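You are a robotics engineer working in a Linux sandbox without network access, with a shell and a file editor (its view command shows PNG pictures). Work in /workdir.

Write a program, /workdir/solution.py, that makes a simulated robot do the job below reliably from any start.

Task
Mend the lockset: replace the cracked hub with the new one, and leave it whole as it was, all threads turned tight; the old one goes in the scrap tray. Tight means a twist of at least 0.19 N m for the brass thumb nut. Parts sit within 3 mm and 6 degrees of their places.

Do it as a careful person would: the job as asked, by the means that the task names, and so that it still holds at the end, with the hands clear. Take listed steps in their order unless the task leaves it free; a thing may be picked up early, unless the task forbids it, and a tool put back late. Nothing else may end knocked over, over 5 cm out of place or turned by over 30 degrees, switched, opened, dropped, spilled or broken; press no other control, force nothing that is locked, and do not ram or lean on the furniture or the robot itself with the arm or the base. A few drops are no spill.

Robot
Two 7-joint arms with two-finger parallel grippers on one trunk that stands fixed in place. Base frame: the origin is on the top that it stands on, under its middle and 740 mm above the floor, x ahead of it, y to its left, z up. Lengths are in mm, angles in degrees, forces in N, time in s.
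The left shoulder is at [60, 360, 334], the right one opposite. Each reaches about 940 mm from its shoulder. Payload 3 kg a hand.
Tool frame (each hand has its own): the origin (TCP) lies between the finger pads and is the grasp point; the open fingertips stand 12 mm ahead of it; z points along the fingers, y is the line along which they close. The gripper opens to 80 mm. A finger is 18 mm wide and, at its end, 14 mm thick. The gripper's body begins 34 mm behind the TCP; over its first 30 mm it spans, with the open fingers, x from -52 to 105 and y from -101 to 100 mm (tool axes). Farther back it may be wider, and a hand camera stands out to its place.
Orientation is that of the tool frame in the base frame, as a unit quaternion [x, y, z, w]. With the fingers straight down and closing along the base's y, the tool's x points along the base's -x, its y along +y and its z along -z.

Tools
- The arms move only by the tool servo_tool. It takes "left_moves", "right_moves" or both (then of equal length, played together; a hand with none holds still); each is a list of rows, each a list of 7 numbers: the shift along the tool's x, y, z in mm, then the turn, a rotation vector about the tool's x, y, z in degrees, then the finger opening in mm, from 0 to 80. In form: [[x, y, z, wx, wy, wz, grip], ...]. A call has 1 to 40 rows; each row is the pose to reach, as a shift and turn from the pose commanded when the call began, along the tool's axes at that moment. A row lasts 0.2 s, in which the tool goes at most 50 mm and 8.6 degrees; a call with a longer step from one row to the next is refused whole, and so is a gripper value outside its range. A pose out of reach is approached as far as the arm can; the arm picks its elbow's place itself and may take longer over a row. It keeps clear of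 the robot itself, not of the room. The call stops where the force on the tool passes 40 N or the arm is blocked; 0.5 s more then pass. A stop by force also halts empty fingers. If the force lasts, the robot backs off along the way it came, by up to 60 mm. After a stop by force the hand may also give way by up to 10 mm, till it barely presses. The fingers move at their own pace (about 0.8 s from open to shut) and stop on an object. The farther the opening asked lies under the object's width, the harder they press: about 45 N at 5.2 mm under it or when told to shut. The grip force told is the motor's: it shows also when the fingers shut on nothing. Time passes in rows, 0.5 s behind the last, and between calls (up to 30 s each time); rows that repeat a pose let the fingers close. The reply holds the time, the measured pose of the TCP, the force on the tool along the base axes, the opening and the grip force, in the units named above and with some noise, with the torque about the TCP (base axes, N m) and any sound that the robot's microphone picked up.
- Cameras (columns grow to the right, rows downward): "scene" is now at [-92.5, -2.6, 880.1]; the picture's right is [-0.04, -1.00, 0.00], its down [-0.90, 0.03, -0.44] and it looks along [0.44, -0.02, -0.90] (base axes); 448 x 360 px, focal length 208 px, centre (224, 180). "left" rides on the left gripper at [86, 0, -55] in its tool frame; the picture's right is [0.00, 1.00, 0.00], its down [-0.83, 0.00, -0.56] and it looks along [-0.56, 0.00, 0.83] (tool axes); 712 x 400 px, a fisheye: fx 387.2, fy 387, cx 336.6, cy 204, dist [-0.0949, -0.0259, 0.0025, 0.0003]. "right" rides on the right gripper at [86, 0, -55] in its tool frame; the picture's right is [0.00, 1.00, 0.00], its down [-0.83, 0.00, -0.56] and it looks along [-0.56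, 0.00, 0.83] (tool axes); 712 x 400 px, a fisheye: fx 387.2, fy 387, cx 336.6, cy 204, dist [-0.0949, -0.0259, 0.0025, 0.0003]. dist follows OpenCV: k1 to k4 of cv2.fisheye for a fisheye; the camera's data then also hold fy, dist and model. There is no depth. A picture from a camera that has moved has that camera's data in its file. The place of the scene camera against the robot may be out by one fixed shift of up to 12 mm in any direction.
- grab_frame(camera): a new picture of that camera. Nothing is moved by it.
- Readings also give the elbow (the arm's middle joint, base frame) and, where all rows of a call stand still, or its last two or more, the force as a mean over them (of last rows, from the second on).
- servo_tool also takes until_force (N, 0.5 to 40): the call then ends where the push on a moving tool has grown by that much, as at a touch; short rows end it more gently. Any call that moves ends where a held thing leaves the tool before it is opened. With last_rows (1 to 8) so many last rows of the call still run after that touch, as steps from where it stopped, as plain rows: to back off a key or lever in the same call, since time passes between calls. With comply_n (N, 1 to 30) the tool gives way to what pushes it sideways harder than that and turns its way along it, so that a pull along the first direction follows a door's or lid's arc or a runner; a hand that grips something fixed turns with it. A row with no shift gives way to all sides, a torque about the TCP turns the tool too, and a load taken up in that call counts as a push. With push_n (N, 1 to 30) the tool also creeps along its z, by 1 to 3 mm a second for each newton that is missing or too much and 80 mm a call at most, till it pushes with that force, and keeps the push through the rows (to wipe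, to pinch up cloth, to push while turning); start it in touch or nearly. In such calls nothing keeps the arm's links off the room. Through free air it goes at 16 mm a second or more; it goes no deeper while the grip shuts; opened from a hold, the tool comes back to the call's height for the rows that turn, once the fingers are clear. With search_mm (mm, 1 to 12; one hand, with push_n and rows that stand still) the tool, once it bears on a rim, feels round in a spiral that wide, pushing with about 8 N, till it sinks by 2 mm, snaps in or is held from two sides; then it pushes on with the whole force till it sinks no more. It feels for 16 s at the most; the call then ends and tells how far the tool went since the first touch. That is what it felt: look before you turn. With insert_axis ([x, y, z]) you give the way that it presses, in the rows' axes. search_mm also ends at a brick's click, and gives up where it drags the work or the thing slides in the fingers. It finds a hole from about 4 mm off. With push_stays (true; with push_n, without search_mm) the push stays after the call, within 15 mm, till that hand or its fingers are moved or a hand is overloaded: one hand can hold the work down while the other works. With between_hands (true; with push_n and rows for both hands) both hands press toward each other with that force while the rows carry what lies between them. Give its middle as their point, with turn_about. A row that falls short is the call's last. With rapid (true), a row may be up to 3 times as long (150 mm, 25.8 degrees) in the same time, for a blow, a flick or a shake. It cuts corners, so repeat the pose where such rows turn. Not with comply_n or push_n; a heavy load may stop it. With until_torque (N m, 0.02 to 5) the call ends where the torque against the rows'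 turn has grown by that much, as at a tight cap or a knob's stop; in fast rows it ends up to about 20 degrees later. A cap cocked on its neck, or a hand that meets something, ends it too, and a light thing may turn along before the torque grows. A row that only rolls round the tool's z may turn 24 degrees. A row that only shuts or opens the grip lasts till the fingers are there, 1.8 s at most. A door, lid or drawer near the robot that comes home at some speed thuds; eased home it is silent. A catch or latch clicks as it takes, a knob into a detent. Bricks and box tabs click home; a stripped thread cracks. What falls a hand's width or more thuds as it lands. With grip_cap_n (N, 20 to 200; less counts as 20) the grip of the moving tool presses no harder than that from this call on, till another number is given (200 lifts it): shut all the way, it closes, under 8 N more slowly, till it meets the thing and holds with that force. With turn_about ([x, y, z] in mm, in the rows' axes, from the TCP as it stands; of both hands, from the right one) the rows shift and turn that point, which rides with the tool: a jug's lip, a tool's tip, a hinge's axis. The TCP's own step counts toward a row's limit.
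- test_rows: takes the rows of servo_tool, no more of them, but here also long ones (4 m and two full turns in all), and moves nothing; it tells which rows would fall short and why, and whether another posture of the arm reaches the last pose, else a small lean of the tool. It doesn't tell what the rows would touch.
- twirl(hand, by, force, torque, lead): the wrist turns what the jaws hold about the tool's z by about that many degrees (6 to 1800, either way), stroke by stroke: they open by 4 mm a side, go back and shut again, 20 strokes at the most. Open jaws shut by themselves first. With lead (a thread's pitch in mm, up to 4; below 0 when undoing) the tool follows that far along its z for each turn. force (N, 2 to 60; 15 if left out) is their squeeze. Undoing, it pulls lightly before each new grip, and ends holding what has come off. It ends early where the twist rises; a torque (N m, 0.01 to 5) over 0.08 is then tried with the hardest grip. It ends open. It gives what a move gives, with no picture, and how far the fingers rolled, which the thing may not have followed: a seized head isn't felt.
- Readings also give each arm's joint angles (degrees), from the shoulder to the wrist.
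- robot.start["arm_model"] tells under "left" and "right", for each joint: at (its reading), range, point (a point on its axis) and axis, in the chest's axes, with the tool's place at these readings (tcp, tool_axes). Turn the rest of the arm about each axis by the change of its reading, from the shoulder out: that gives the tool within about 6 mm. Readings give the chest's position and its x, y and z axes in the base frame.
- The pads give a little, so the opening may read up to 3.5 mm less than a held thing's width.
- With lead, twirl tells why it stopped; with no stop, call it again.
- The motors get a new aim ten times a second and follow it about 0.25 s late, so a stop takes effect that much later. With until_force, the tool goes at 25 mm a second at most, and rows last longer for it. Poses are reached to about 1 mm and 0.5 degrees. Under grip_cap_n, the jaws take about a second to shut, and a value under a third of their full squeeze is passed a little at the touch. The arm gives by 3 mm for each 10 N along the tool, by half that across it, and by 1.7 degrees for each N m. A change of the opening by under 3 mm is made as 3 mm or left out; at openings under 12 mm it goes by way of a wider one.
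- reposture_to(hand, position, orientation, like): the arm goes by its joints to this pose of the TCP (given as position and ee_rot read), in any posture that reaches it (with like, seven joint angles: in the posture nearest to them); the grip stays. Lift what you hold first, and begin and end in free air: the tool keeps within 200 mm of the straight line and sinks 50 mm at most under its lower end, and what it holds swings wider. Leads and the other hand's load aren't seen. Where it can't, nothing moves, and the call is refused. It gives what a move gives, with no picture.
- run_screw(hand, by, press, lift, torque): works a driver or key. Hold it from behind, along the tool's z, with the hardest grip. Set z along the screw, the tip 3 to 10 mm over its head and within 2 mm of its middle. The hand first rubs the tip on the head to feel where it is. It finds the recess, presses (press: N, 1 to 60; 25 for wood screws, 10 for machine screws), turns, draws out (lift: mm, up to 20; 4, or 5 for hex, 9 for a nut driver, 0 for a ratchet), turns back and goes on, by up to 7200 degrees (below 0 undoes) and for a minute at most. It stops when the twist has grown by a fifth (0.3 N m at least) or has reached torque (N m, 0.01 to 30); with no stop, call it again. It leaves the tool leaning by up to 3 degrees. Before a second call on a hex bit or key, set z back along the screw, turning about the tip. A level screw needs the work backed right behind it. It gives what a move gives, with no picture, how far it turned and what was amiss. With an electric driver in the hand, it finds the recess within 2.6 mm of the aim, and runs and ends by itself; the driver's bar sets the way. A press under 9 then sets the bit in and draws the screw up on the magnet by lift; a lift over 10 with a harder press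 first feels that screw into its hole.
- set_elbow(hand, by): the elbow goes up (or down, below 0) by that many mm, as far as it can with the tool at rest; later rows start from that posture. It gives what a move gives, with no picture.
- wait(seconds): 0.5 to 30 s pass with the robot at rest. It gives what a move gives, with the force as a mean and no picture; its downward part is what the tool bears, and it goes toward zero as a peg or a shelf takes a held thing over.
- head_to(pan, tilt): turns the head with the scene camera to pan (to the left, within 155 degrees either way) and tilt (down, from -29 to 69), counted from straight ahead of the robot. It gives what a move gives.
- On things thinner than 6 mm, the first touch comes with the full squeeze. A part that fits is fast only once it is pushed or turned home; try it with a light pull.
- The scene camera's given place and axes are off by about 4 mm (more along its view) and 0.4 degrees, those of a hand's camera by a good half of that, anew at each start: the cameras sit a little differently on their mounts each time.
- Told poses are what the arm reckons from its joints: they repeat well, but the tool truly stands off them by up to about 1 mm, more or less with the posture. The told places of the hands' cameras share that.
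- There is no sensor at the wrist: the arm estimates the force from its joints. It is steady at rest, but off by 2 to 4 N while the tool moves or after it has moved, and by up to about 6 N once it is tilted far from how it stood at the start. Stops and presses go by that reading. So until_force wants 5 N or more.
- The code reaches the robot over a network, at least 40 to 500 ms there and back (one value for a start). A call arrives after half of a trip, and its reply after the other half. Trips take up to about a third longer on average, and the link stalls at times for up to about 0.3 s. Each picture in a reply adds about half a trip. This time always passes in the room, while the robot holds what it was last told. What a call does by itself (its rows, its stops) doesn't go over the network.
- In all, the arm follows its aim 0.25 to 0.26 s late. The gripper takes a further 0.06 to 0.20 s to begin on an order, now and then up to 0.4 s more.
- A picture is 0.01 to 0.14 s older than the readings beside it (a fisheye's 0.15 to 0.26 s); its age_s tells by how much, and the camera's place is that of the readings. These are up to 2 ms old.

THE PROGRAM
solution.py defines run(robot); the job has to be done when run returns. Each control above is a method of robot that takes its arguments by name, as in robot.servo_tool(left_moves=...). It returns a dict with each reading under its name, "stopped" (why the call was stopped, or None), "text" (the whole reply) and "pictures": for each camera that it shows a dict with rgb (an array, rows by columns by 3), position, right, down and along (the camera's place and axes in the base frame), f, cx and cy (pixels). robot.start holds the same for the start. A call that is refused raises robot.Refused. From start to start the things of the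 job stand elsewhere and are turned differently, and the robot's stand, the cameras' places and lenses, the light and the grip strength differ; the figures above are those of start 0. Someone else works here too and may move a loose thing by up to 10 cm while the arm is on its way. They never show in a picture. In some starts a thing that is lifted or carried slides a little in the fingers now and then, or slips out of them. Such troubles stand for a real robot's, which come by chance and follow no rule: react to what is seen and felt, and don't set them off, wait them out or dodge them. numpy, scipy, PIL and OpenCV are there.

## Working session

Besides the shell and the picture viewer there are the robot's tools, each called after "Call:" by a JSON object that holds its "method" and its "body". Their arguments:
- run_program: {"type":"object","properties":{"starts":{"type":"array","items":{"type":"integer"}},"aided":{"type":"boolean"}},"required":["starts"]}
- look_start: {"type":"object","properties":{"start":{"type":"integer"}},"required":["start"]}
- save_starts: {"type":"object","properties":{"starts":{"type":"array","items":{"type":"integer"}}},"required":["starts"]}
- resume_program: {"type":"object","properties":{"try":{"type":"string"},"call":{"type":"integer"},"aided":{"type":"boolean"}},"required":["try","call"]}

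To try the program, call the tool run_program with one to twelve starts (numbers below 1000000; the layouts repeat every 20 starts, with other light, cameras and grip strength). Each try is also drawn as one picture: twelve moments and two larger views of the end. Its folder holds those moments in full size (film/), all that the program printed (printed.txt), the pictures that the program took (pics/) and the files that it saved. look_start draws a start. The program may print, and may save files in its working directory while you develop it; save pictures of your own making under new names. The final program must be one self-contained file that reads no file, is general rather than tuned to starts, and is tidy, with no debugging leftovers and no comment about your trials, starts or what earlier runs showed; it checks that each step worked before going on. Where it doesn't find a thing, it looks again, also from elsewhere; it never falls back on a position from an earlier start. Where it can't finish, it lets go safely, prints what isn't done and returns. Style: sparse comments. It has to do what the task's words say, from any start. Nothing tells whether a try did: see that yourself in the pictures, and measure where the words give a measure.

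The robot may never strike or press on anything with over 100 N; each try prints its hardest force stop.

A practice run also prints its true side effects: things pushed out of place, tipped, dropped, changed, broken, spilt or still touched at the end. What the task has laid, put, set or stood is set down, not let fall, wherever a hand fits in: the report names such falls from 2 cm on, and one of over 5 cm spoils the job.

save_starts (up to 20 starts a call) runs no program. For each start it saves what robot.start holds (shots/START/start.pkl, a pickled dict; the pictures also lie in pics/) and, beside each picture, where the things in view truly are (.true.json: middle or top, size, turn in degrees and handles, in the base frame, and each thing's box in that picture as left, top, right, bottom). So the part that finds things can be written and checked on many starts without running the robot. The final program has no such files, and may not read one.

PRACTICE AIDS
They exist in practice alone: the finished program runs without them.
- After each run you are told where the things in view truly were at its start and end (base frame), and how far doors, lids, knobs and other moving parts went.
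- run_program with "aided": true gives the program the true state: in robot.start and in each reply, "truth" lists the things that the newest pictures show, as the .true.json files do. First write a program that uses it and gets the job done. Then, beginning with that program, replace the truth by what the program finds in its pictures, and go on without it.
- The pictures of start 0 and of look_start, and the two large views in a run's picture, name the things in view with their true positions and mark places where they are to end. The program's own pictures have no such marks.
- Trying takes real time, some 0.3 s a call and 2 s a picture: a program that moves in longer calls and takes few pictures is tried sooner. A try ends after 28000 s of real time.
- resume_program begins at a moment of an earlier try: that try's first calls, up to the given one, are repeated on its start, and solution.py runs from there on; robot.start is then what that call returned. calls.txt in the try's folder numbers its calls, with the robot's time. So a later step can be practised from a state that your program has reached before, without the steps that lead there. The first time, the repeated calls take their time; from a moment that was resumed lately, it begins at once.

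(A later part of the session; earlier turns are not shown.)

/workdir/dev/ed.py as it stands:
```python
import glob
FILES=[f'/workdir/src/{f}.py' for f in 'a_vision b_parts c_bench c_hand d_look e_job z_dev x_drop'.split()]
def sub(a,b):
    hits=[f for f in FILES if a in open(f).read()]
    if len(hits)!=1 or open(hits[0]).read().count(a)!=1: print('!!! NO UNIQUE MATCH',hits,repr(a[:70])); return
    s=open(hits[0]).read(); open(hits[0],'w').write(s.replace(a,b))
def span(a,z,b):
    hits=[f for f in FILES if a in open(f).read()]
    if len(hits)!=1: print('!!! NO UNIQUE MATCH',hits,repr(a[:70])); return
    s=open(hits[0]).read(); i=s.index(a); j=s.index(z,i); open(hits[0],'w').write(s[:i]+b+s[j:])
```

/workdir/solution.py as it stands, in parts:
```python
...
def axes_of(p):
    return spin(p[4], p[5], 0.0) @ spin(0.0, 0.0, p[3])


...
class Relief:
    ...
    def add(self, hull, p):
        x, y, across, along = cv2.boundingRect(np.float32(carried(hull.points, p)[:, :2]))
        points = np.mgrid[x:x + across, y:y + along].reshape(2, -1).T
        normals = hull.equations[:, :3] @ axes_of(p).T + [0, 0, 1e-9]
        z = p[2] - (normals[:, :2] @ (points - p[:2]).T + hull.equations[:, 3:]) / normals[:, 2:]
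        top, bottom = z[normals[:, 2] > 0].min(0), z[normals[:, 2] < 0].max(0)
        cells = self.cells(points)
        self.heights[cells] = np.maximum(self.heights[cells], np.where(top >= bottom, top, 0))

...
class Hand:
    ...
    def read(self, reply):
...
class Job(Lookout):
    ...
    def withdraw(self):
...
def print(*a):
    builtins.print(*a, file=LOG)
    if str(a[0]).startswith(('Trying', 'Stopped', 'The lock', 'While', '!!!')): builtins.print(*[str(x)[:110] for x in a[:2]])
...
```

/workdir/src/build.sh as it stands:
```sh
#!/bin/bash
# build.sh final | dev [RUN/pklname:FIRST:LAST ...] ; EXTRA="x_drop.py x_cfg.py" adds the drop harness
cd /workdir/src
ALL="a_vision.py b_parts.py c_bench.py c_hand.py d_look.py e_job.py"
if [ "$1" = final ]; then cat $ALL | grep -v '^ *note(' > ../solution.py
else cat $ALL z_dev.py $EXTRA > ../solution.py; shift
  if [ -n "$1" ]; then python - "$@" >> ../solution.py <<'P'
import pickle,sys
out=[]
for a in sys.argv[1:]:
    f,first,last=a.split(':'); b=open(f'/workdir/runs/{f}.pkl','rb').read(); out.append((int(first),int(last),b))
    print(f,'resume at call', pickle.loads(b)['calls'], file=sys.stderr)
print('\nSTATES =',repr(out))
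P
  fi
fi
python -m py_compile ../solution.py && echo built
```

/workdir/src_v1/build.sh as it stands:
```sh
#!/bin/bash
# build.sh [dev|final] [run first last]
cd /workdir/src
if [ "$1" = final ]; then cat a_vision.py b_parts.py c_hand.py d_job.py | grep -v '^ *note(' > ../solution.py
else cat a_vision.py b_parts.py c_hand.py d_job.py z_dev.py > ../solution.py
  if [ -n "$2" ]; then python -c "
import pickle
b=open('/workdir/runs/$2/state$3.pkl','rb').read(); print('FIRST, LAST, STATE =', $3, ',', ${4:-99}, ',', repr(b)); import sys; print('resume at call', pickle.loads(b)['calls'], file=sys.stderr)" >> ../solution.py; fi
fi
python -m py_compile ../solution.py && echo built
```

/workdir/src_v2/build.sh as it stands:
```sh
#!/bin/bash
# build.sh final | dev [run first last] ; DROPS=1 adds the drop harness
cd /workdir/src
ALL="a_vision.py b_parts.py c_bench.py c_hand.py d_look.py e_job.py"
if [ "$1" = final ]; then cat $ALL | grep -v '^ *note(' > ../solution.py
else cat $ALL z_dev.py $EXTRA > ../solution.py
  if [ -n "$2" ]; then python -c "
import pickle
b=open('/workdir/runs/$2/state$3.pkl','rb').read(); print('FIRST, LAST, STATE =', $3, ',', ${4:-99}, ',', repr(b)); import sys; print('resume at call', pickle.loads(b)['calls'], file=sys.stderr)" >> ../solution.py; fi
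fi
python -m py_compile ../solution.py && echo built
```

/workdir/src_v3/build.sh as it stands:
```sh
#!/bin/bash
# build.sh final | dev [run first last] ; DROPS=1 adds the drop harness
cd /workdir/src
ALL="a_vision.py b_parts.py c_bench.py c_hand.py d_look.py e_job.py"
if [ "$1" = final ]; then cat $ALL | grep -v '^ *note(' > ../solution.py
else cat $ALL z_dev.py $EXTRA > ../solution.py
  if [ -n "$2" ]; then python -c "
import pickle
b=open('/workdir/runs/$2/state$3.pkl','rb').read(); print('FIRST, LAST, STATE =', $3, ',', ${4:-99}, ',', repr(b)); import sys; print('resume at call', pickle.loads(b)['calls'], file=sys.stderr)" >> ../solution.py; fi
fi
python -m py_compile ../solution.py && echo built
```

```bash
cd /workdir; cat src/d_look.py; cat src/z_dev.py src/x_drop.py src/x_cfg.py
```

```text
class Lookout:
    """Finds and measures things with the hands' cameras."""

    def __init__(self, robot):
        self.robot, self.bench, self.active = robot, Bench(), None
        self.left, self.right = Hand(robot, self.bench, 'left', 0, 135), Hand(robot, self.bench, 'right', 90, 85)

    def other(self, hand):
        return self.right if hand is self.left else self.left

    def usual(self, thing):
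        return self.left if thing in (self.bench.knob, self.bench.stand) else self.right

    def use(self, hand):
        if hand is not self.active:
            self.other(hand).park()
            self.active = hand
        if not hand.calibrated:
            self.calibrate(hand)
        return hand

    def hand_at(self, point, thing, margin=0):
        hand = self.usual(thing)
        return self.use(hand if hand.reaches(point, margin) else self.other(hand))

    def facing(self, hand, thing):
        """The yaw at which a hand best works on a thing."""
        return self.bench.lock.pose[3] + (thing.over[3] or hand.home)

    def over(self, hand, thing, p):
        """The hand's pose for gripping a thing that stands at p, or for a close look at it."""
        goal, best = compose(p, thing.over), self.facing(hand, thing)
        return pose(*goal[:3], best + wrap(goal[3] - best, min(thing.symmetry, 180)))

    def look(self, hand, viewpoint):
        hand.travel(hand.within_reach(viewpoint), rest=2)
        return hand.look()

    def find_lock(self):
        self.right.park()
        hand = self.active = self.left
        scene = View(self.robot.grab_frame(camera='scene')['pictures']['scene'])
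        guesses = candidates(scene, whole_lock_outline, pose(400), 400, np.arange(0, 360, 10), 4.0, 1)
        for guess in guesses + [pose(350, y) for y in (100, 300, -100)]:
            view = self.look(hand, pose(*guess[:2], 300))
            found, share = matches(view, whole_lock_outline, guess, 130, np.arange(0, 360, 5), (5, 5, 5, 3, 0, 0))[0]
            note('lock', guess, found, share)
            if share > 0.45:
                self.bench.shift(upright(found, 0))
                return self.calibrate(hand)
        raise Failed('the lock is not to be seen')

    def calibrate(self, hand):
        """Work out how the hand's camera really sits, from several views of the closed lock."""
        lock, height = self.bench.lock.pose, max(hand.height + 15, 125)
        corners, views, marks = slab(50, 75, 43, 43, np.zeros(3), 2), [], []
        for ahead, aside, up, turn in ((0, 0, 70, 0), (0, -55, 0, 0), (0, 55, 0, 0), (-10, 0, 0, -60), (-10, 0, 0, 90)):
            view = self.look(hand, compose(pose(*lock[:2], height + up, hand.home + turn), pose(ahead, aside)))
            found, share = matches(view, closed_lock_outline, lock, 25, (-4, 0, 4), (5, 5, 5, 3, 0.5, 0.5))[0]
            note('calib', found, share)
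            if share > 0.35:
                views.append(view)
                marks.append(view.pixels(placed(corners, found)[:, :3]))
        if len(views) < 4:
            raise Failed(f'the {hand.side} camera does not show the lock clearly')

        def model(p, view):
            view.remount(p[6:])
            return seen_from(closed_lock_outline, p[:6], view.eye)

        def misfit(p):
            for view in views:
                view.remount(p[6:])
            points = placed(corners, p[:6])[:, :3]
            return np.r_[np.ravel([view.pixels(points) - uv for view, uv in zip(views, marks)]), 10 * p[[2, 4, 5]]]

        rough = least_squares(misfit, np.r_[lock, hand.mount], loss='soft_l1').x
        rough[2] = 0
        fitted, share = solve(views, model, rough, (3, 3, 0, 1, 0.1, 0.1, 3, 3, 3, 0.5, 0.5, 0.5))
        note('mount', rough, fitted, share)
        if share < 0.45:
            raise Failed(f'the views of the {hand.side} camera do not agree')
        self.bench.shift(upright(fitted))
        hand.mount, hand.calibrated = fitted[6:], True

    def measure(self, hand, thing, guess, span=12, least=0.35):
        """A thing's pose from close above it, if it stands about where it is thought to."""
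        turns = [0, 45, -45]
        for _ in range(5):
            view = self.look(hand, self.over(hand, thing, guess) + pose(yaw=turns[0]))
            found, share = thing.fits(view, guess, span, 10)[0]
            note('measure', thing.name, found, found - guess, share)
            if share > (least if apart(found, guess) < 3 else max(least, 0.5)):
                if apart(found, guess) < 5 and abs(found[3] - guess[3]) < 6:
                    return found
                guess = found
            elif turns.pop(0) < 0:
                break
        return None

    def overviews(self, thing, last):
        """Views with the points they look at: where the thing was, then all over the board from two sides."""
        board = sorted((self.bench.beside_lock(0, y) for y in (-250, 0, 250)), key=lambda p: apart(p, last))
        for point, turn in [(last, 0), (last, -70)] + [(point, turn) for turn in (0, 70) for point in board]:
            hand = self.hand_at(point, thing, -60)
            yield self.look(hand, compose(pose(*point[:2], 240, hand.home + turn), pose(-70))), point

    def find(self, hand, thing, guess):
        """The pose of something that stays upright."""
        found = self.measure(self.use(hand), thing, guess)
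        if found is not None:
            return found
        for view, point in self.overviews(thing, guess):
            found, share = thing.fits(view, pose(*point[:2], *guess[2:4]), 170, 30)[0]
            found = self.measure(self.use(hand), thing, found) if share > 0.45 else None
            if found is not None:
                return found
        raise Lost(f'the {thing.name} is not to be seen')

    def check_lock(self, hand):
        bench = self.bench
        bench.lock.outline = covered_lock_outline if bench.cover.place == 'lock' else open_lock_outline
        bench.shift(self.find(hand, bench.lock, bench.lock.pose))

    def find_tray(self):
        tray = self.bench.tray
        for view, point in self.overviews(tray, self.bench.beside_lock(0, -250) if tray.pose is None else tray.pose):
            found = tray_in(view, point, 260)
            note('tray', found)
            if found is not None:
                tray.pose = found
                return
        raise Lost('the scrap tray is not to be seen')

    def locate(self, hand, part):
        found = self.measure(hand, part, part.pose)
        if found is None:
            if part.place == 'lock':
                self.check_lock(hand)
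            part.place = 'astray'
            raise Failed(f'the {part.name} is not where it was')
        part.pose = found

    def seat_for(self, hand, part):
        """Where the part has to go, measured on what it goes onto."""
        bench = self.bench
        if part in (bench.new_hub, bench.lever, bench.cover):
            self.check_lock(hand)
            return bench.seat(part)
        seat = bench.seat(part)
        peg, z = (Thing('stud', stud_outline), 43) if part in bench.nuts else (Thing('hub', hub_top, 90), 16)
        found = self.measure(hand, peg, upright(seat, z), 6, 0.55)
        if found is None:
            self.check_lock(hand)
            raise Failed(f'the {peg.name} is not to be seen')
        return upright(found, seat[2] + (THREAD if part in bench.nuts else 0))

    def confirm(self, hand, part):
        found = self.measure(hand, part, part.pose, 5, 0.4)
        if found is None or apart(found, part.pose) > 2.2 or abs(found[3] - part.pose[3]) > 4:
            part.place = 'astray'
            raise Failed(f'the {part.name} does not sit as it should')
        part.pose = found

    def gauge(self, hand, nut):
        """Measure how high a nut stands, from two sides."""
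        views = [self.look(hand, self.over(hand, nut, nut.pose) + pose(yaw=turn)) for turn in (-50, 50)]
        starts = [upright(nut.pose, nut.seat[2] + z) for z in (0, 2, 4)]
        found, share = max((refine(views, nut.outline, p, (2, 2, 3, 0, 0, 0)) for p in starts), key=lambda fit: fit[1])
        note('gauge', found, share)
        if share < 0.4:
            nut.place = 'astray'
            raise Failed('the nut is not on its stud')
        nut.pose = found

    def check_hold(self, hand):
        """Measure how the part lies in the fingers, and tell whether it has stayed as it was gripped."""
        part, held, view = hand.load, hand.hold, hand.look().seen_in(hand.pose)
        outline = held_knob_outline if part is self.bench.knob else part.outline
        yaw = 1.5 if part.period else 0
        stayed, share = refine([view], outline, held, (1, 0.5, 0, yaw, 0, 0))
        slips = [pose(x, 0, z) + leaning(lean) for x in (-10, -5, 0, 5, 10) for z in (-6, 0) for lean in (-10, 0, 10)]
        slid, best = max((refine([view], outline, compose(slip, held), (3, 0.5, 2, yaw, 0, 3)) for slip in slips),
                         key=lambda fit: fit[1])
        note('hold', part.name, stayed - held, share, slid - held, best)
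        if best > share + 0.1 and np.linalg.norm((slid - held)[:3]) > 3.7:
            hand.hold = slid
            return False
        hand.hold = stayed
        return abs(stayed[0] - held[0]) < 1.8

    def seek(self, part):
        """Search for a part, however it lies."""
        last, guesses, best = part.pose, [], (None, 0.45)
        for view, point in self.overviews(part, part.middle(last)):
            for guess in self.sightings(part, view, point, guesses)[:3]:
                guesses.append(guess)
                best = max([best, *self.inspect(part, guess, last)], key=lambda fit: fit[1])
                if best[1] > 0.58:
                    return best[0]
        if best[0] is None:
            raise Lost(f'the {part.name} is not to be seen')
        return best[0]

    def may_lie(self, part, p, views, relief):
        floating = relief.clearance(carried(part.solid.cloud, p)) > 16
        return not floating and any(self.bench.shown(part, p, view.eye) > 0.5 for view in views)

    def sightings(self, part, view, point, wrong):
        """Where a view from afar may show the part, on the board or on the lock; the likeliest first."""
        areas = (pose(*point[:2], BOARD_TOP), 190), *((upright(self.bench.lock.pose, z), 90) for z in (24, 44))
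        fits = [(compose(p, rest), share * part.likeness(compose(p, rest), view))
                for rest, outline, turns in part.lies() for centre, span in areas
                for p, share in matches(view, outline, centre, span, turns, (4, 4, 0, 6, 0, 0))]
        relief, guesses = self.bench.relief(part), []
        for p, share in sorted(fits, key=lambda fit: -fit[1]):
            new = all(apart(part.middle(p), part.middle(other)) > 15 for other in guesses + wrong)
            if share > 0.4 and new and self.may_lie(part, p, [view], relief):
                note('sighting', part.name, p, share)
                guesses.append(p)
        return guesses

    def inspect(self, part, guess, last):
        """Look closely from three sides, and return the poses in which the part may lie there, with their merits."""
        part.pose, middle = guess, part.middle(guess)
        hand = self.hand_at(middle, part)
        hand.opening = 80
        views = [self.look(hand, pose(*middle[:2], middle[2] + 60, hand.home + turn)) for turn in (0, -55, 55)]
        relief, slack, fits = self.bench.relief(part), (4, 4, 4, 6, 4, 4), []
        for rest, outline, turns in sorted(part.lies(), key=lambda lie: tilt(compose(guess, inverse(lie[0])))):
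            if any(merit > 0.7 for _, merit in fits):
                break
            starts = [p for k, view in enumerate(views) for z in range(3 * k, 60, 9)
                      for p in candidates(view, outline, pose(*middle[:2], z), 30, turns, 1.0, 2)]
            starts.append(upright(compose(guess, inverse(rest))))
            rough = sorted((refine(views, outline, p, slack, FAR) for p in starts), key=lambda fit: -fit[1])
            for start in islice((p for p, _ in rough if self.may_lie(part, compose(p, rest), views, relief)), 3):
                p, share = refine(views, outline, start, slack)
                p = compose(p, rest)
                unrest, likeness = relief.unrest(carried(part.solid.cloud, p)), max(part.likeness(p, view) for view in views)
                note('  lie', p, share, unrest, likeness)
                p = lever_way_up(p, views, last) if part is self.bench.lever else p
                fits.append((p, share * likeness - 0.025 * min(unrest, 4)))
        note('inspect', part.name, *max(fits, key=lambda fit: fit[1], default=()))
        return fits


import pickle, time
np.set_printoptions(precision=2, suppress=True, linewidth=200)
import builtins
LOG = open('log.txt', 'w', buffering=1)
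def print(*a):
    builtins.print(*a, file=LOG)
    if str(a[0]).startswith(('Trying', 'Stopped', 'The lock', 'While', '!!!')): builtins.print(*[str(x)[:110] for x in a[:2]])
def note(*a):
    print('  *', *[round(float(x), 2) if isinstance(x, (float, np.floating)) else x for x in a])
NAMES = ('hub', 'nut', 'lever', 'cover', 'rose', 'knob', 'scrap')
class Logged:
    def __init__(s, robot, calls=0):
        s.robot, s.start, s.Refused, s.calls = robot, robot.start, robot.Refused, calls
    def __getattr__(s, name):
        def call(**kw):
            r = getattr(s.robot, name)(**kw); s.calls += 1
            if name == 'grab_frame':
                print(f'[{s.calls}] PIC', kw['camera'], '; '.join(f"{t['name'].split()[-1]} {[int(v) for v in t['centre']]} {t['yaw']:.0f} {t.get('tilt')}" for t in r.get('truth', []) if 'centre' in t and any(n in t['name'] for n in NAMES)))
                return r
            if name == 'test_rows':
                print(f'[{s.calls}] TEST', r['text'][:140].replace('\n', ' '))
                return r
            side = kw.get('hand') or ('left' if 'left_moves' in kw else 'right')
            rows = kw.get(side + '_moves')
            p = pose_of(r[side + '_position'], Rotation.from_quat(r[side + '_ee_rot']).as_matrix() * FLIP)
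            extra = {k: v for k, v in kw.items() if not k.endswith('moves') and k not in ('hand', 'insert_axis')}
            sounds = {k: v for k, v in r.items() if 'sound' in k and v} or [l for l in r['text'].split('\n') if 'sound' in l or 'heard' in l]
            print(f"[{s.calls}] {r['time_s']:.0f}s {side[0]} {name[:5]}", len(rows) if rows else '', extra or '', p.round(1), 'j', [round(v) for v in r[side + '_joint angles']], 'F', r[side + '_force'], 'w', r[side + '_gripper_width'], r[side + '_grip_force'], (r['stopped'] or '')[:150].replace('the commanded pose', '|').split('|')[0], sounds or '')
            return r
        return call
def everything(job):
    b = job.bench
    return (b.lock, b.stand, b.tray, *b.parts, job.left, job.right)
def state(job):
    keep = lambda o: {k: v for k, v in vars(o).items() if k in ('pose', 'place', 'spot', 'mount', 'opening', 'calibrated')}
    return dict(things=[keep(o) for o in everything(job)], active=job.active and job.active.side, calls=job.robot.calls)
def restore(job, s):
    for o, d in zip(everything(job), s['things']):
        if isinstance(o, Hand): d = {k: v for k, v in d.items() if k != 'pose'}
        vars(o).update(d)
    job.robot.calls, job.active = s['calls'], s['active'] and getattr(job, s['active'])
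_carry = Job.carry_out
def _logged(job, step, *parts):
    job.k = getattr(job, 'k', -1) + 1
    if job.k < FIRST or job.k > LAST: return
    print('=== STEP', job.k, step.__name__, [p.name for p in parts], 'after call', job.robot.calls)
    pickle.dump(state(job), open(f'state{job.k}.pkl', 'wb'))
    _carry(job, step, *parts)
Job.carry_out = _logged
_inspect = Lookout.inspect
def _kept(job, part, guess, last):
    pickle.dump(dict(state(job), part=job.bench.parts.index(part), guess=guess), open(f'inspect{job.robot.calls}.pkl', 'wb'))
    t = time.process_time(); ok = _inspect(job, part, guess, last); note('inspect took', time.process_time() - t)
    return ok
Lookout.inspect = _kept
_seek = Lookout.seek
def _capped(job, part):
    job.seeks = getattr(job, 'seeks', []) + [job.k]
    if job.seeks.count(job.k) > SEEKS: raise Lost('DEV CAP')
    return _seek(job, part)
Lookout.seek = _capped
SEEKS = 7
_init = Job.__init__
def _restored(job, robot):
    _init(job, robot)
    global FIRST, LAST
    if STATES:
        FIRST, LAST, s = min(((a, b, pickle.loads(s)) for a, b, s in STATES), key=lambda x: sum(
            np.linalg.norm(t['pose'][:3] - h.pose[:3]) for t, h in zip(x[2]['things'][-2:], (job.left, job.right))))
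        restore(job, s)
Job.__init__ = _restored
_run = run
def run(robot):
    _run(Logged(robot))
FIRST, LAST, STATES = 0, 99, None

RNG = None
DROPPED = {}
_travel = Hand.travel
def _dropping(hand, goal, rest=0):
    global RNG
    if RNG is None: RNG = np.random.default_rng(int(np.asarray(hand.robot.start['pictures']['scene']['rgb']).sum()) + SALT)
    part = hand.load
    if part is not None and tilt(hand.hold) < 10 and tilt(hand.pose) < 10 and apart(goal, hand.pose) > 30:
        key = (id(part), 'fit' if apart(goal, hand.bench.lock.pose) < 80 else 'strip')
        if key not in DROPPED:
            DROPPED[key] = RNG.random() < CHANCE.get((part.name, key[1]), 0)
            if DROPPED[key]:
                there = hand.pose + hand.step_to(goal) * np.clip(RNG.uniform(-0.15, 1.15), 0, 1)
                lean = RNG.uniform(-1, 1) * LEAN.get(part.name, 0)
                there = compose(upright(there, 0), leaning(lean))
                _travel(hand, there)
                print('!!! DROPPING', part.name, hand.pose, lean)
                hand.load = None
                hand.grip(min(hand.width + 14, 80))
                hand.load = part
                hand.grip(0)
    _travel(hand, goal, rest)
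Hand.travel = _dropping
SALT = 2
CHANCE = {(n, p): 0.3 for n in ('knob', 'rose', 'nut', 'cover', 'lever', 'cracked hub', 'new hub') for p in ('strip', 'fit')}
LEAN = {'nut': 40, 'rose': 20, 'lever': 20, 'cracked hub': 15, 'new hub': 15, 'cover': 8, 'knob': 8}
```

```bash
cd /workdir; cat src/e_job.py
```

```text
class Job(Lookout):
    def __init__(self, robot):
        super().__init__(robot)
        self.tried = []

    def steps(self):
        bench = self.bench
        outer = bench.rose, *bench.nuts, bench.cover, bench.lever
        return [('find the lock', self.find_lock),
                ('take the knob off', self.strip, bench.knob),
                ('find the new hub and the tray', self.survey),
                *((f'take the {part.name} off', self.strip, part) for part in outer),
                ('scrap the cracked hub', self.scrap),
                *((f'fit the {part.name}', self.fit, part) for part in (bench.new_hub, bench.lever, bench.cover)),
                *(step for nut in bench.nuts for step in (('put a nut on', self.fit, nut), ('tighten it', self.tighten, nut))),
                *((f'fit the {part.name}', self.fit, part) for part in (bench.rose, bench.knob))]

    # Picking up

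    def close_on(self, hand, part, goal, width, gap):
        """Shut the fingers on a part, and return how far from the goal they hold it."""
        hand.opening = gap
        hand.travel(goal)
        for above in (20, 17):
            hand.move(goal + pose(z=above))
        if not hand.glide(goal[2], 10) or hand.pose[2] < goal[2] + 2:
            hand.grip(0)
        if abs(hand.width - width) > 2.5:
            part.place = 'astray'
            raise Failed(f'the fingers did not get at the {part.name}')
        x, _, z = carried(goal[:3], inverse(hand.pose))
        return pose(x, 0, z)

    def grasp(self, hand, part):
        hand.opening = part.gap
        self.locate(hand, part)
        goal = self.over(hand, part, part.pose)
        if part.symmetry < 360:
            part.pose = pose(*part.pose[:3], goal[3] - part.over[3])
        return compose(self.close_on(hand, part, goal, part.width, part.gap), compose(inverse(goal), part.pose))

    def draw_out(self, hand):
        part, z = hand.load, hand.pose[2]
        if hand.glide(z + part.depth + 3, 20):
            hand.glide(z, 10)
            hand.release('astray')
            raise Failed(f'the {part.name} does not come free')

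    def pick(self, hand, part):
        hold = self.grasp(hand, part)
        if part in self.bench.nuts and part.place == 'lock':
            self.unscrew(hand, part)
            hold = inverse(part.over)
        hand.take(part, hold)
        self.draw_out(hand)

    def unscrew(self, hand, nut):
        left = 360 * (nut.seat[2] + THREAD - 0.6 - nut.pose[2]) / PITCH
        while left > 0:
            stroke = hand.room(1)
            hand.roll(stroke, 0, PITCH)
            hand.roll(-hand.room(-1), nut.gap)
            left -= stroke
        hand.twirl(by=-900, lead=-PITCH)
        hand.opening = 0
        if abs(hand.width - nut.width) > 2.5:
            nut.place = 'astray'
            raise Failed('the nut has not come off its stud')

    def landings(self, hand, part, hold):
        """How a held part can be set on a level top, the best first: its own lean then, and the hand's."""
        up = axes_of(hold)[:, 2]
        askew = np.degrees(np.arctan2(up[0], up[2]))
        on_end = part.period == 360 and abs(axes_of(hold)[1, 1]) < 0.7
        leans = [lean for lean in part.landings if lean <= part.rocks or not on_end] + [abs(askew)]
        ways = [(lean, np.copysign(lean, askew) - askew) for lean in leans]
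        for lean, turn in ways if abs(up[1]) < 0.5 else [(180, turn) for turn in (0, -20, 20, -40, 40)]:
            attitude = leaning(turn)
            if abs(turn) < 58 and carried(hand.shape(0), attitude)[:, 2].min() > part.foot(compose(attitude, hold))[2] - 2.5:
                yield lean, attitude

    def pinches(self, part):
        """The pinches on a part that close nearly level, set level, with the pose into which they squeeze the part."""
        for pinch, width, play in part.pinches:
            pinch = compose(part.pose, pinch)
            axis, contact = axes_of(pinch)[:, 1], carried(block((0,), (0,), (-play, 0, play)), pinch)
            slope, level = np.degrees(np.arcsin(np.clip(axis[2], -1, 1))), pose(*pinch[:3], bearing(0, 0, axis) - 90)
            if abs(slope) < 35:
                squeezed = compose(compose(level, rolled(-slope)), compose(inverse(level), part.pose))
                for turn in (0, 180):
                    yield level + pose(yaw=turn), abs(slope), contact, squeezed, width

    def ways_to_grip(self, hand, part):
        """Grips on a part that lies anyhow; first the firm ones that stand it up with little lean."""
        relief, ways = self.bench.relief(), []
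        for (level, slope, contact, squeezed, width), lean, aside in product(self.pinches(part), np.arange(-45, 53, 7.5), (0, -4, 4)):
            goal = compose(compose(level, leaning(lean)), pose(aside, 0, 5))
            for spare, margin in ((16, 5), (10, 3), (5, 0)) if hand.can_lean(goal) else ():
                opening = min(width + spare, 80)
                fingers = np.vstack([hand.shape(opening), hand.shape(opening + margin)])
                lift = max(1 - relief.clearance(carried(fingers, goal)), 0)
                lifted = goal + pose(z=lift)
                x, _, z = carried(contact, inverse(lifted)).T
                if any((np.abs(x) < 6.5) & (z > -10)):
                    hold = compose(inverse(lifted), squeezed)
                    landing, attitude = next(self.landings(hand, part, hold), (180, goal))
                    cost = (max(abs(lean), tilt(attitude)) + tilt(hold) / 4 + abs(wrap(goal[3] - self.facing(hand, part))) / 20
                            + 3 * lift + 2 * slope + abs(aside) / 2 + 100 / spare + 20 * (width != part.width))
                    cost += 0.6 * landing if landing <= part.rocks else 150 + landing / 3 if landing <= max(part.landings) else 300
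                    ways.append((cost, lifted, hold, width, opening))
                    if lift < 3:
                        break
        return [way[1:] for way in sorted(ways, key=lambda way: way[0])]

    def fetch(self, part):
        """Pick up a part that lies anyhow, with a grip that has not failed on it yet."""
        bench, usual = self.bench, self.usual(part)
        if part is bench.knob:
            bench.stand.pose = self.find(usual, bench.stand, bench.stand.pose)
        for hand in (usual, self.other(usual)):
            for goal, hold, width, gap in self.ways_to_grip(hand, part)[:60]:
                untried = all(np.abs(wrap(goal - other)).max() > 5 for other in self.tried)
                if untried and self.use(hand).can_go(goal):
                    note('fetch', hand.side, goal, width, gap)
                    self.tried.append(goal)
                    hand.take(part, compose(self.close_on(hand, part, goal, width, gap), hold))
                    self.tried.clear()
                    self.draw_out(hand)
                    return True
        return False

    # Setting down

    def placing(self, hand, target):
        """The upright hand's pose that brings its load to the target."""
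        yaw, best = compose(target, inverse(hand.hold))[3], self.facing(hand, hand.load)
        turn = best + wrap(yaw - best, hand.load.symmetry) - yaw
        return upright(compose(target + pose(yaw=turn), inverse(hand.hold)))

    def lower_onto(self, hand, goal):
        """Lower the load until it touches, and tell whether that was at the goal's height."""
        hand.travel(goal)
        touched = hand.glide(goal[2] - 14, 9, creep=19)
        note('touch', hand.pose - goal)
        return touched and hand.pose[2] < goal[2] + 9

    def ways_down(self, hand, blocked):
        """Hand poses that set the load down, with its place then. Where the hand can't lean far enough to stand it
        upright, it is left to rock upright, or laid down to be gripped afresh."""
        bench, part = self.bench, hand.load
        spots = bench.free_spots(part, (hand, self.usual(part)), blocked)
        if part.spot is not None and not blocked:
            spots.insert(0, part.spot)
        relief, elbow_room = bench.relief(), turned([(30, 5), (55, 10), (80, 25), (110, 40), (150, 110)])
        spots = {'board': spots, 'astray': sorted(spots, key=lambda spot: -relief.clearance(elbow_room + spot)),
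                 'stand': [] if blocked or part is not bench.knob else [bench.stand.pose[:3] + [0, 0, 4]]}
        for lean, attitude in self.landings(hand, part, hand.hold):
            place = 'astray' if lean else 'stand' if part is bench.knob else 'board'
            points = np.vstack([hand.shape(part.gap)] + [carried(part.solid.cloud, hand.hold)] * (place != 'stand'))
            for spot, turn in product(spots[place][:4], sorted(range(-150, 181, 30), key=abs)):
                goal = compose(pose(yaw=self.facing(hand, part) + turn), attitude)
                goal += pose(*spot - part.foot(compose(goal, hand.hold)))
                if hand.can_lean(goal) and relief.clearance(carried(points, goal)) > -3:
                    if tilt(goal) + tilt(hand.pose) < 10 or hand.can_go(goal):
                        yield goal, place

    def put_aside(self, hand):
        part, blocked = hand.load, []
        for _ in range(5):
            goal, place = next(self.ways_down(hand, blocked), (None, None))
            note('down', goal, place)
            if goal is None:
                break
            if place == 'stand' and tilt(goal) < 20:
                hand.travel(goal, rest=2)
                if not self.check_hold(hand):
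                    continue
            down = self.lower_onto(hand, goal)
            if place == 'stand' and not down:
                hand.push(search_mm=7)
                down = hand.pose[2] < goal[2] + 9
            if down:
                hand.release(place)
                if place != 'astray':
                    part.pose = upright(part.pose, BOARD_TOP + 4 * (place == 'stand'))
                return
            blocked.append(part.foot(compose(goal, hand.hold)))
        raise Failed(f'there is no place to put the {part.name} down')

    def press_in(self, hand, goal, feels):
        """Lower the load into its seat, feeling for the way in where it catches."""
        hand.settle(goal + pose(z=hand.load.depth))
        hand.glide(goal[2] - 6, 11)
        for options in feels:
            note('insert', hand.load.name, hand.pose - goal)
            if hand.pose[2] > goal[2] + 1.5:
                hand.push(**options)
        return hand.pose[2] < goal[2] + 1.5

    def insert(self, hand, seat):
        goal = self.placing(hand, seat)
        if self.press_in(hand, goal, ({}, {'search_mm': 2.5}, {'search_mm': 4})):
            return True
        # A knob that has fallen may stand with its square spindle at any turn.
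        turns = sorted(range(-42, 43, 7), key=abs)[1:] if hand.load is self.bench.knob else ()
        return any(self.press_in(hand, goal + pose(yaw=turn), ({},)) for turn in turns)

    # The steps

    def survey(self):
        bench = self.bench
        self.find_tray()
        if bench.new_hub.pose is None:
            bench.new_hub.pose, bench.new_hub.place = bench.beside_lock(0, -170), 'astray'
            self.recover()
        for part in (bench.cover, bench.lever, bench.rose, *bench.nuts):
            part.spot = next(iter(bench.free_spots(part, (self.right,))), None)

    def strip(self, part):
        bench, hand = self.bench, self.use(self.usual(part))
        if part.place == 'lock':
            if part is bench.knob:
                guess = bench.beside_lock(100, 300) if bench.stand.pose is None else bench.stand.pose
                bench.stand.pose = self.find(hand, bench.stand, guess)
            self.pick(hand, part)
            self.put_aside(hand)

    def scrap(self):
        bench, hub = self.bench, self.bench.old_hub
        self.find_tray()
        if hub.place != 'tray':
            hand = self.use(self.right)
            self.pick(hand, hub)
            if not self.lower_onto(hand, self.placing(hand, pose(*bench.tray.pose[:3], bench.lock.pose[3]))):
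                raise Failed('the cracked hub does not reach the floor of the tray')
            hand.release('tray')
            self.locate(hand, hub)
            self.find_tray()
        if not bench.in_tray(hub):
            hub.place = 'astray'
            raise Failed('the cracked hub is not in the tray')

    def fit(self, part):
        self.strip(part)
        hand = self.use(self.usual(part))
        seat = self.seat_for(hand, part)
        self.pick(hand, part)
        # The hub goes in turned a little, so that its arm clears the latch.
        askew = pose(yaw=-5 if part is self.bench.new_hub else 0)
        hand.travel(self.placing(hand, upright(seat + askew, 75)), rest=2)
        # A part that looks slid is gripped afresh; if it then looks slid again, it is tried as it was gripped.
        held = hand.hold
        if not self.check_hold(hand):
            part.regripped = not part.regripped
            if part.regripped:
                raise Failed(f'the {part.name} has slid in the fingers')
            hand.hold = held
        if not self.insert(hand, seat + askew):
            self.draw_out(hand)
            raise Failed(f'the {part.name} does not go in')
        if askew[3]:
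            hand.roll(-askew[3], 0)
        hand.release('lock')
        part.pose = seat
        self.confirm(hand, part)

    def tighten(self, nut):
        if nut.place != 'lock':
            self.fit(nut)
        hand = self.use(self.right)
        self.grasp(hand, nut)
        left = 360 * ((nut.pose[2] - nut.seat[2]) / PITCH - 1)
        while left > 30:
            stroke = min(hand.room(-1), left)
            if hand.roll(-stroke, 0, PITCH, until_torque=0.35):
                break
            hand.roll(min(hand.room(1), left - stroke + 150), nut.gap)
            left -= stroke
        tight = any('torque asked' in hand.twirl(by=900, torque=0.28, lead=PITCH) for _ in range(3))
        hand.grip(nut.gap)
        self.gauge(hand, nut)
        if not tight or nut.pose[2] > nut.seat[2] + 1.5:
            raise Failed('the nut is not down tight')

    # When something has gone wrong

    def retrieve(self, part):
        """Find a part that has gone astray, and see to it that it stands where it can be picked up."""
        bench, usual = self.bench, self.usual(part)
        p = part.pose = self.seek(part)
        seat, level = bench.seat(part), tilt(p) < 6
        fingers = carried(usual.shape(part.gap), self.over(usual, part, upright(p, BOARD_TOP)))
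        stands = level and abs(p[2] - BOARD_TOP) < 3 and usual.reaches(p) and bench.relief(part).clearance(fingers) > 0
        if level and apart(p, seat) < 4 and p[2] < seat[2] + part.depth:
            part.pose, part.place = upright(p, max(p[2], seat[2])), 'lock'
        elif level and part is bench.knob and 14.5 < p[2] < 20:
            bench.stand.pose = upright(p, BOARD_TOP)
            part.pose, part.place = upright(p, BOARD_TOP + 4), 'stand'
        elif stands and part is not bench.knob:
            part.pose, part.place = upright(p, BOARD_TOP), 'board'
        elif self.fetch(part):
            self.clear(self.active)
            part.place = 'astray'
        elif part is bench.old_hub and bench.in_tray(part):
            part.place = 'tray'
        else:
            raise Failed(f'the {part.name} lies where the fingers do not get at it')

    def clear(self, hand):
        if hand.load:
            self.put_aside(hand)
        elif hand.opening == 0:
            hand.let_go()
        if hand.twisted:
            hand.unwind()

    def recover(self):
        """Get the hands empty and every part to a known place."""
        for hand in (self.left, self.right):
            self.clear(hand)
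        for part in self.bench.parts:
            for _ in range(8):
                if part.place == 'astray':
                    self.retrieve(part)
            if part.place == 'astray':
                raise Failed(f'the {part.name} does not stay upright')

    def carry_out(self, step, *parts):
        for tries_left in range(7, -1, -1):
            try:
                self.recover()
                return step(*parts)
            except (Failed, self.robot.Refused) as trouble:
                if not tries_left or isinstance(trouble, Lost):
                    raise
                print(f'Trying again: {trouble}.')

    def withdraw(self):
        for hand in (self.left, self.right):
            for action in (self.clear, Hand.unload, Hand.park):
                try:
                    action(hand)
                except (Failed, self.robot.Refused) as trouble:
                    print(f'While withdrawing: {trouble}.')


def run(robot):
    job = Job(robot)
    steps = job.steps()
    try:
        while steps:
            job.carry_out(*steps[0][1:])
            steps.pop(0)
        print('The lock is mended.')
    except (Failed, robot.Refused) as trouble:
        print(f'Stopped: {trouble}. Not done: {", ".join(step[0] for step in steps)}.')
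    finally:
        job.withdraw()
```

```bash
cd /workdir; cp -r src src_v4; python - <<'P'
exec(open('/workdir/dev/ed.py').read())
sub("normals = hull.equations[:, :3] @ axes_of(p).T + [0, 0, 1e-9]", "normals = hull.equations[:, :3] @ axes_of(p).T + [0, 0, 1e-7]")
sub("""    except (Failed, robot.Refused) as trouble:
        print(f'Stopped: {trouble}. Not done: {", ".join(step[0] for step in steps)}.')
    finally:
        job.withdraw()""", """    except Exception as trouble:
        print(f'Stopped: {trouble}. Not done: {", ".join(step[0] for step in steps)}.')
    job.withdraw()""")
sub("""                except (Failed, self.robot.Refused) as trouble:
                    print(f'While withdrawing""", """                except Exception as trouble:
                    print(f'While withdrawing""")
P
src/build.sh final; grep -n "note(" solution.py; python -m pyflakes solution.py 2>/dev/null; wc solution.py; awk 'length>130' solution.py | wc -l
```

```text
built
 1426  8524 68924 solution.py
2
```

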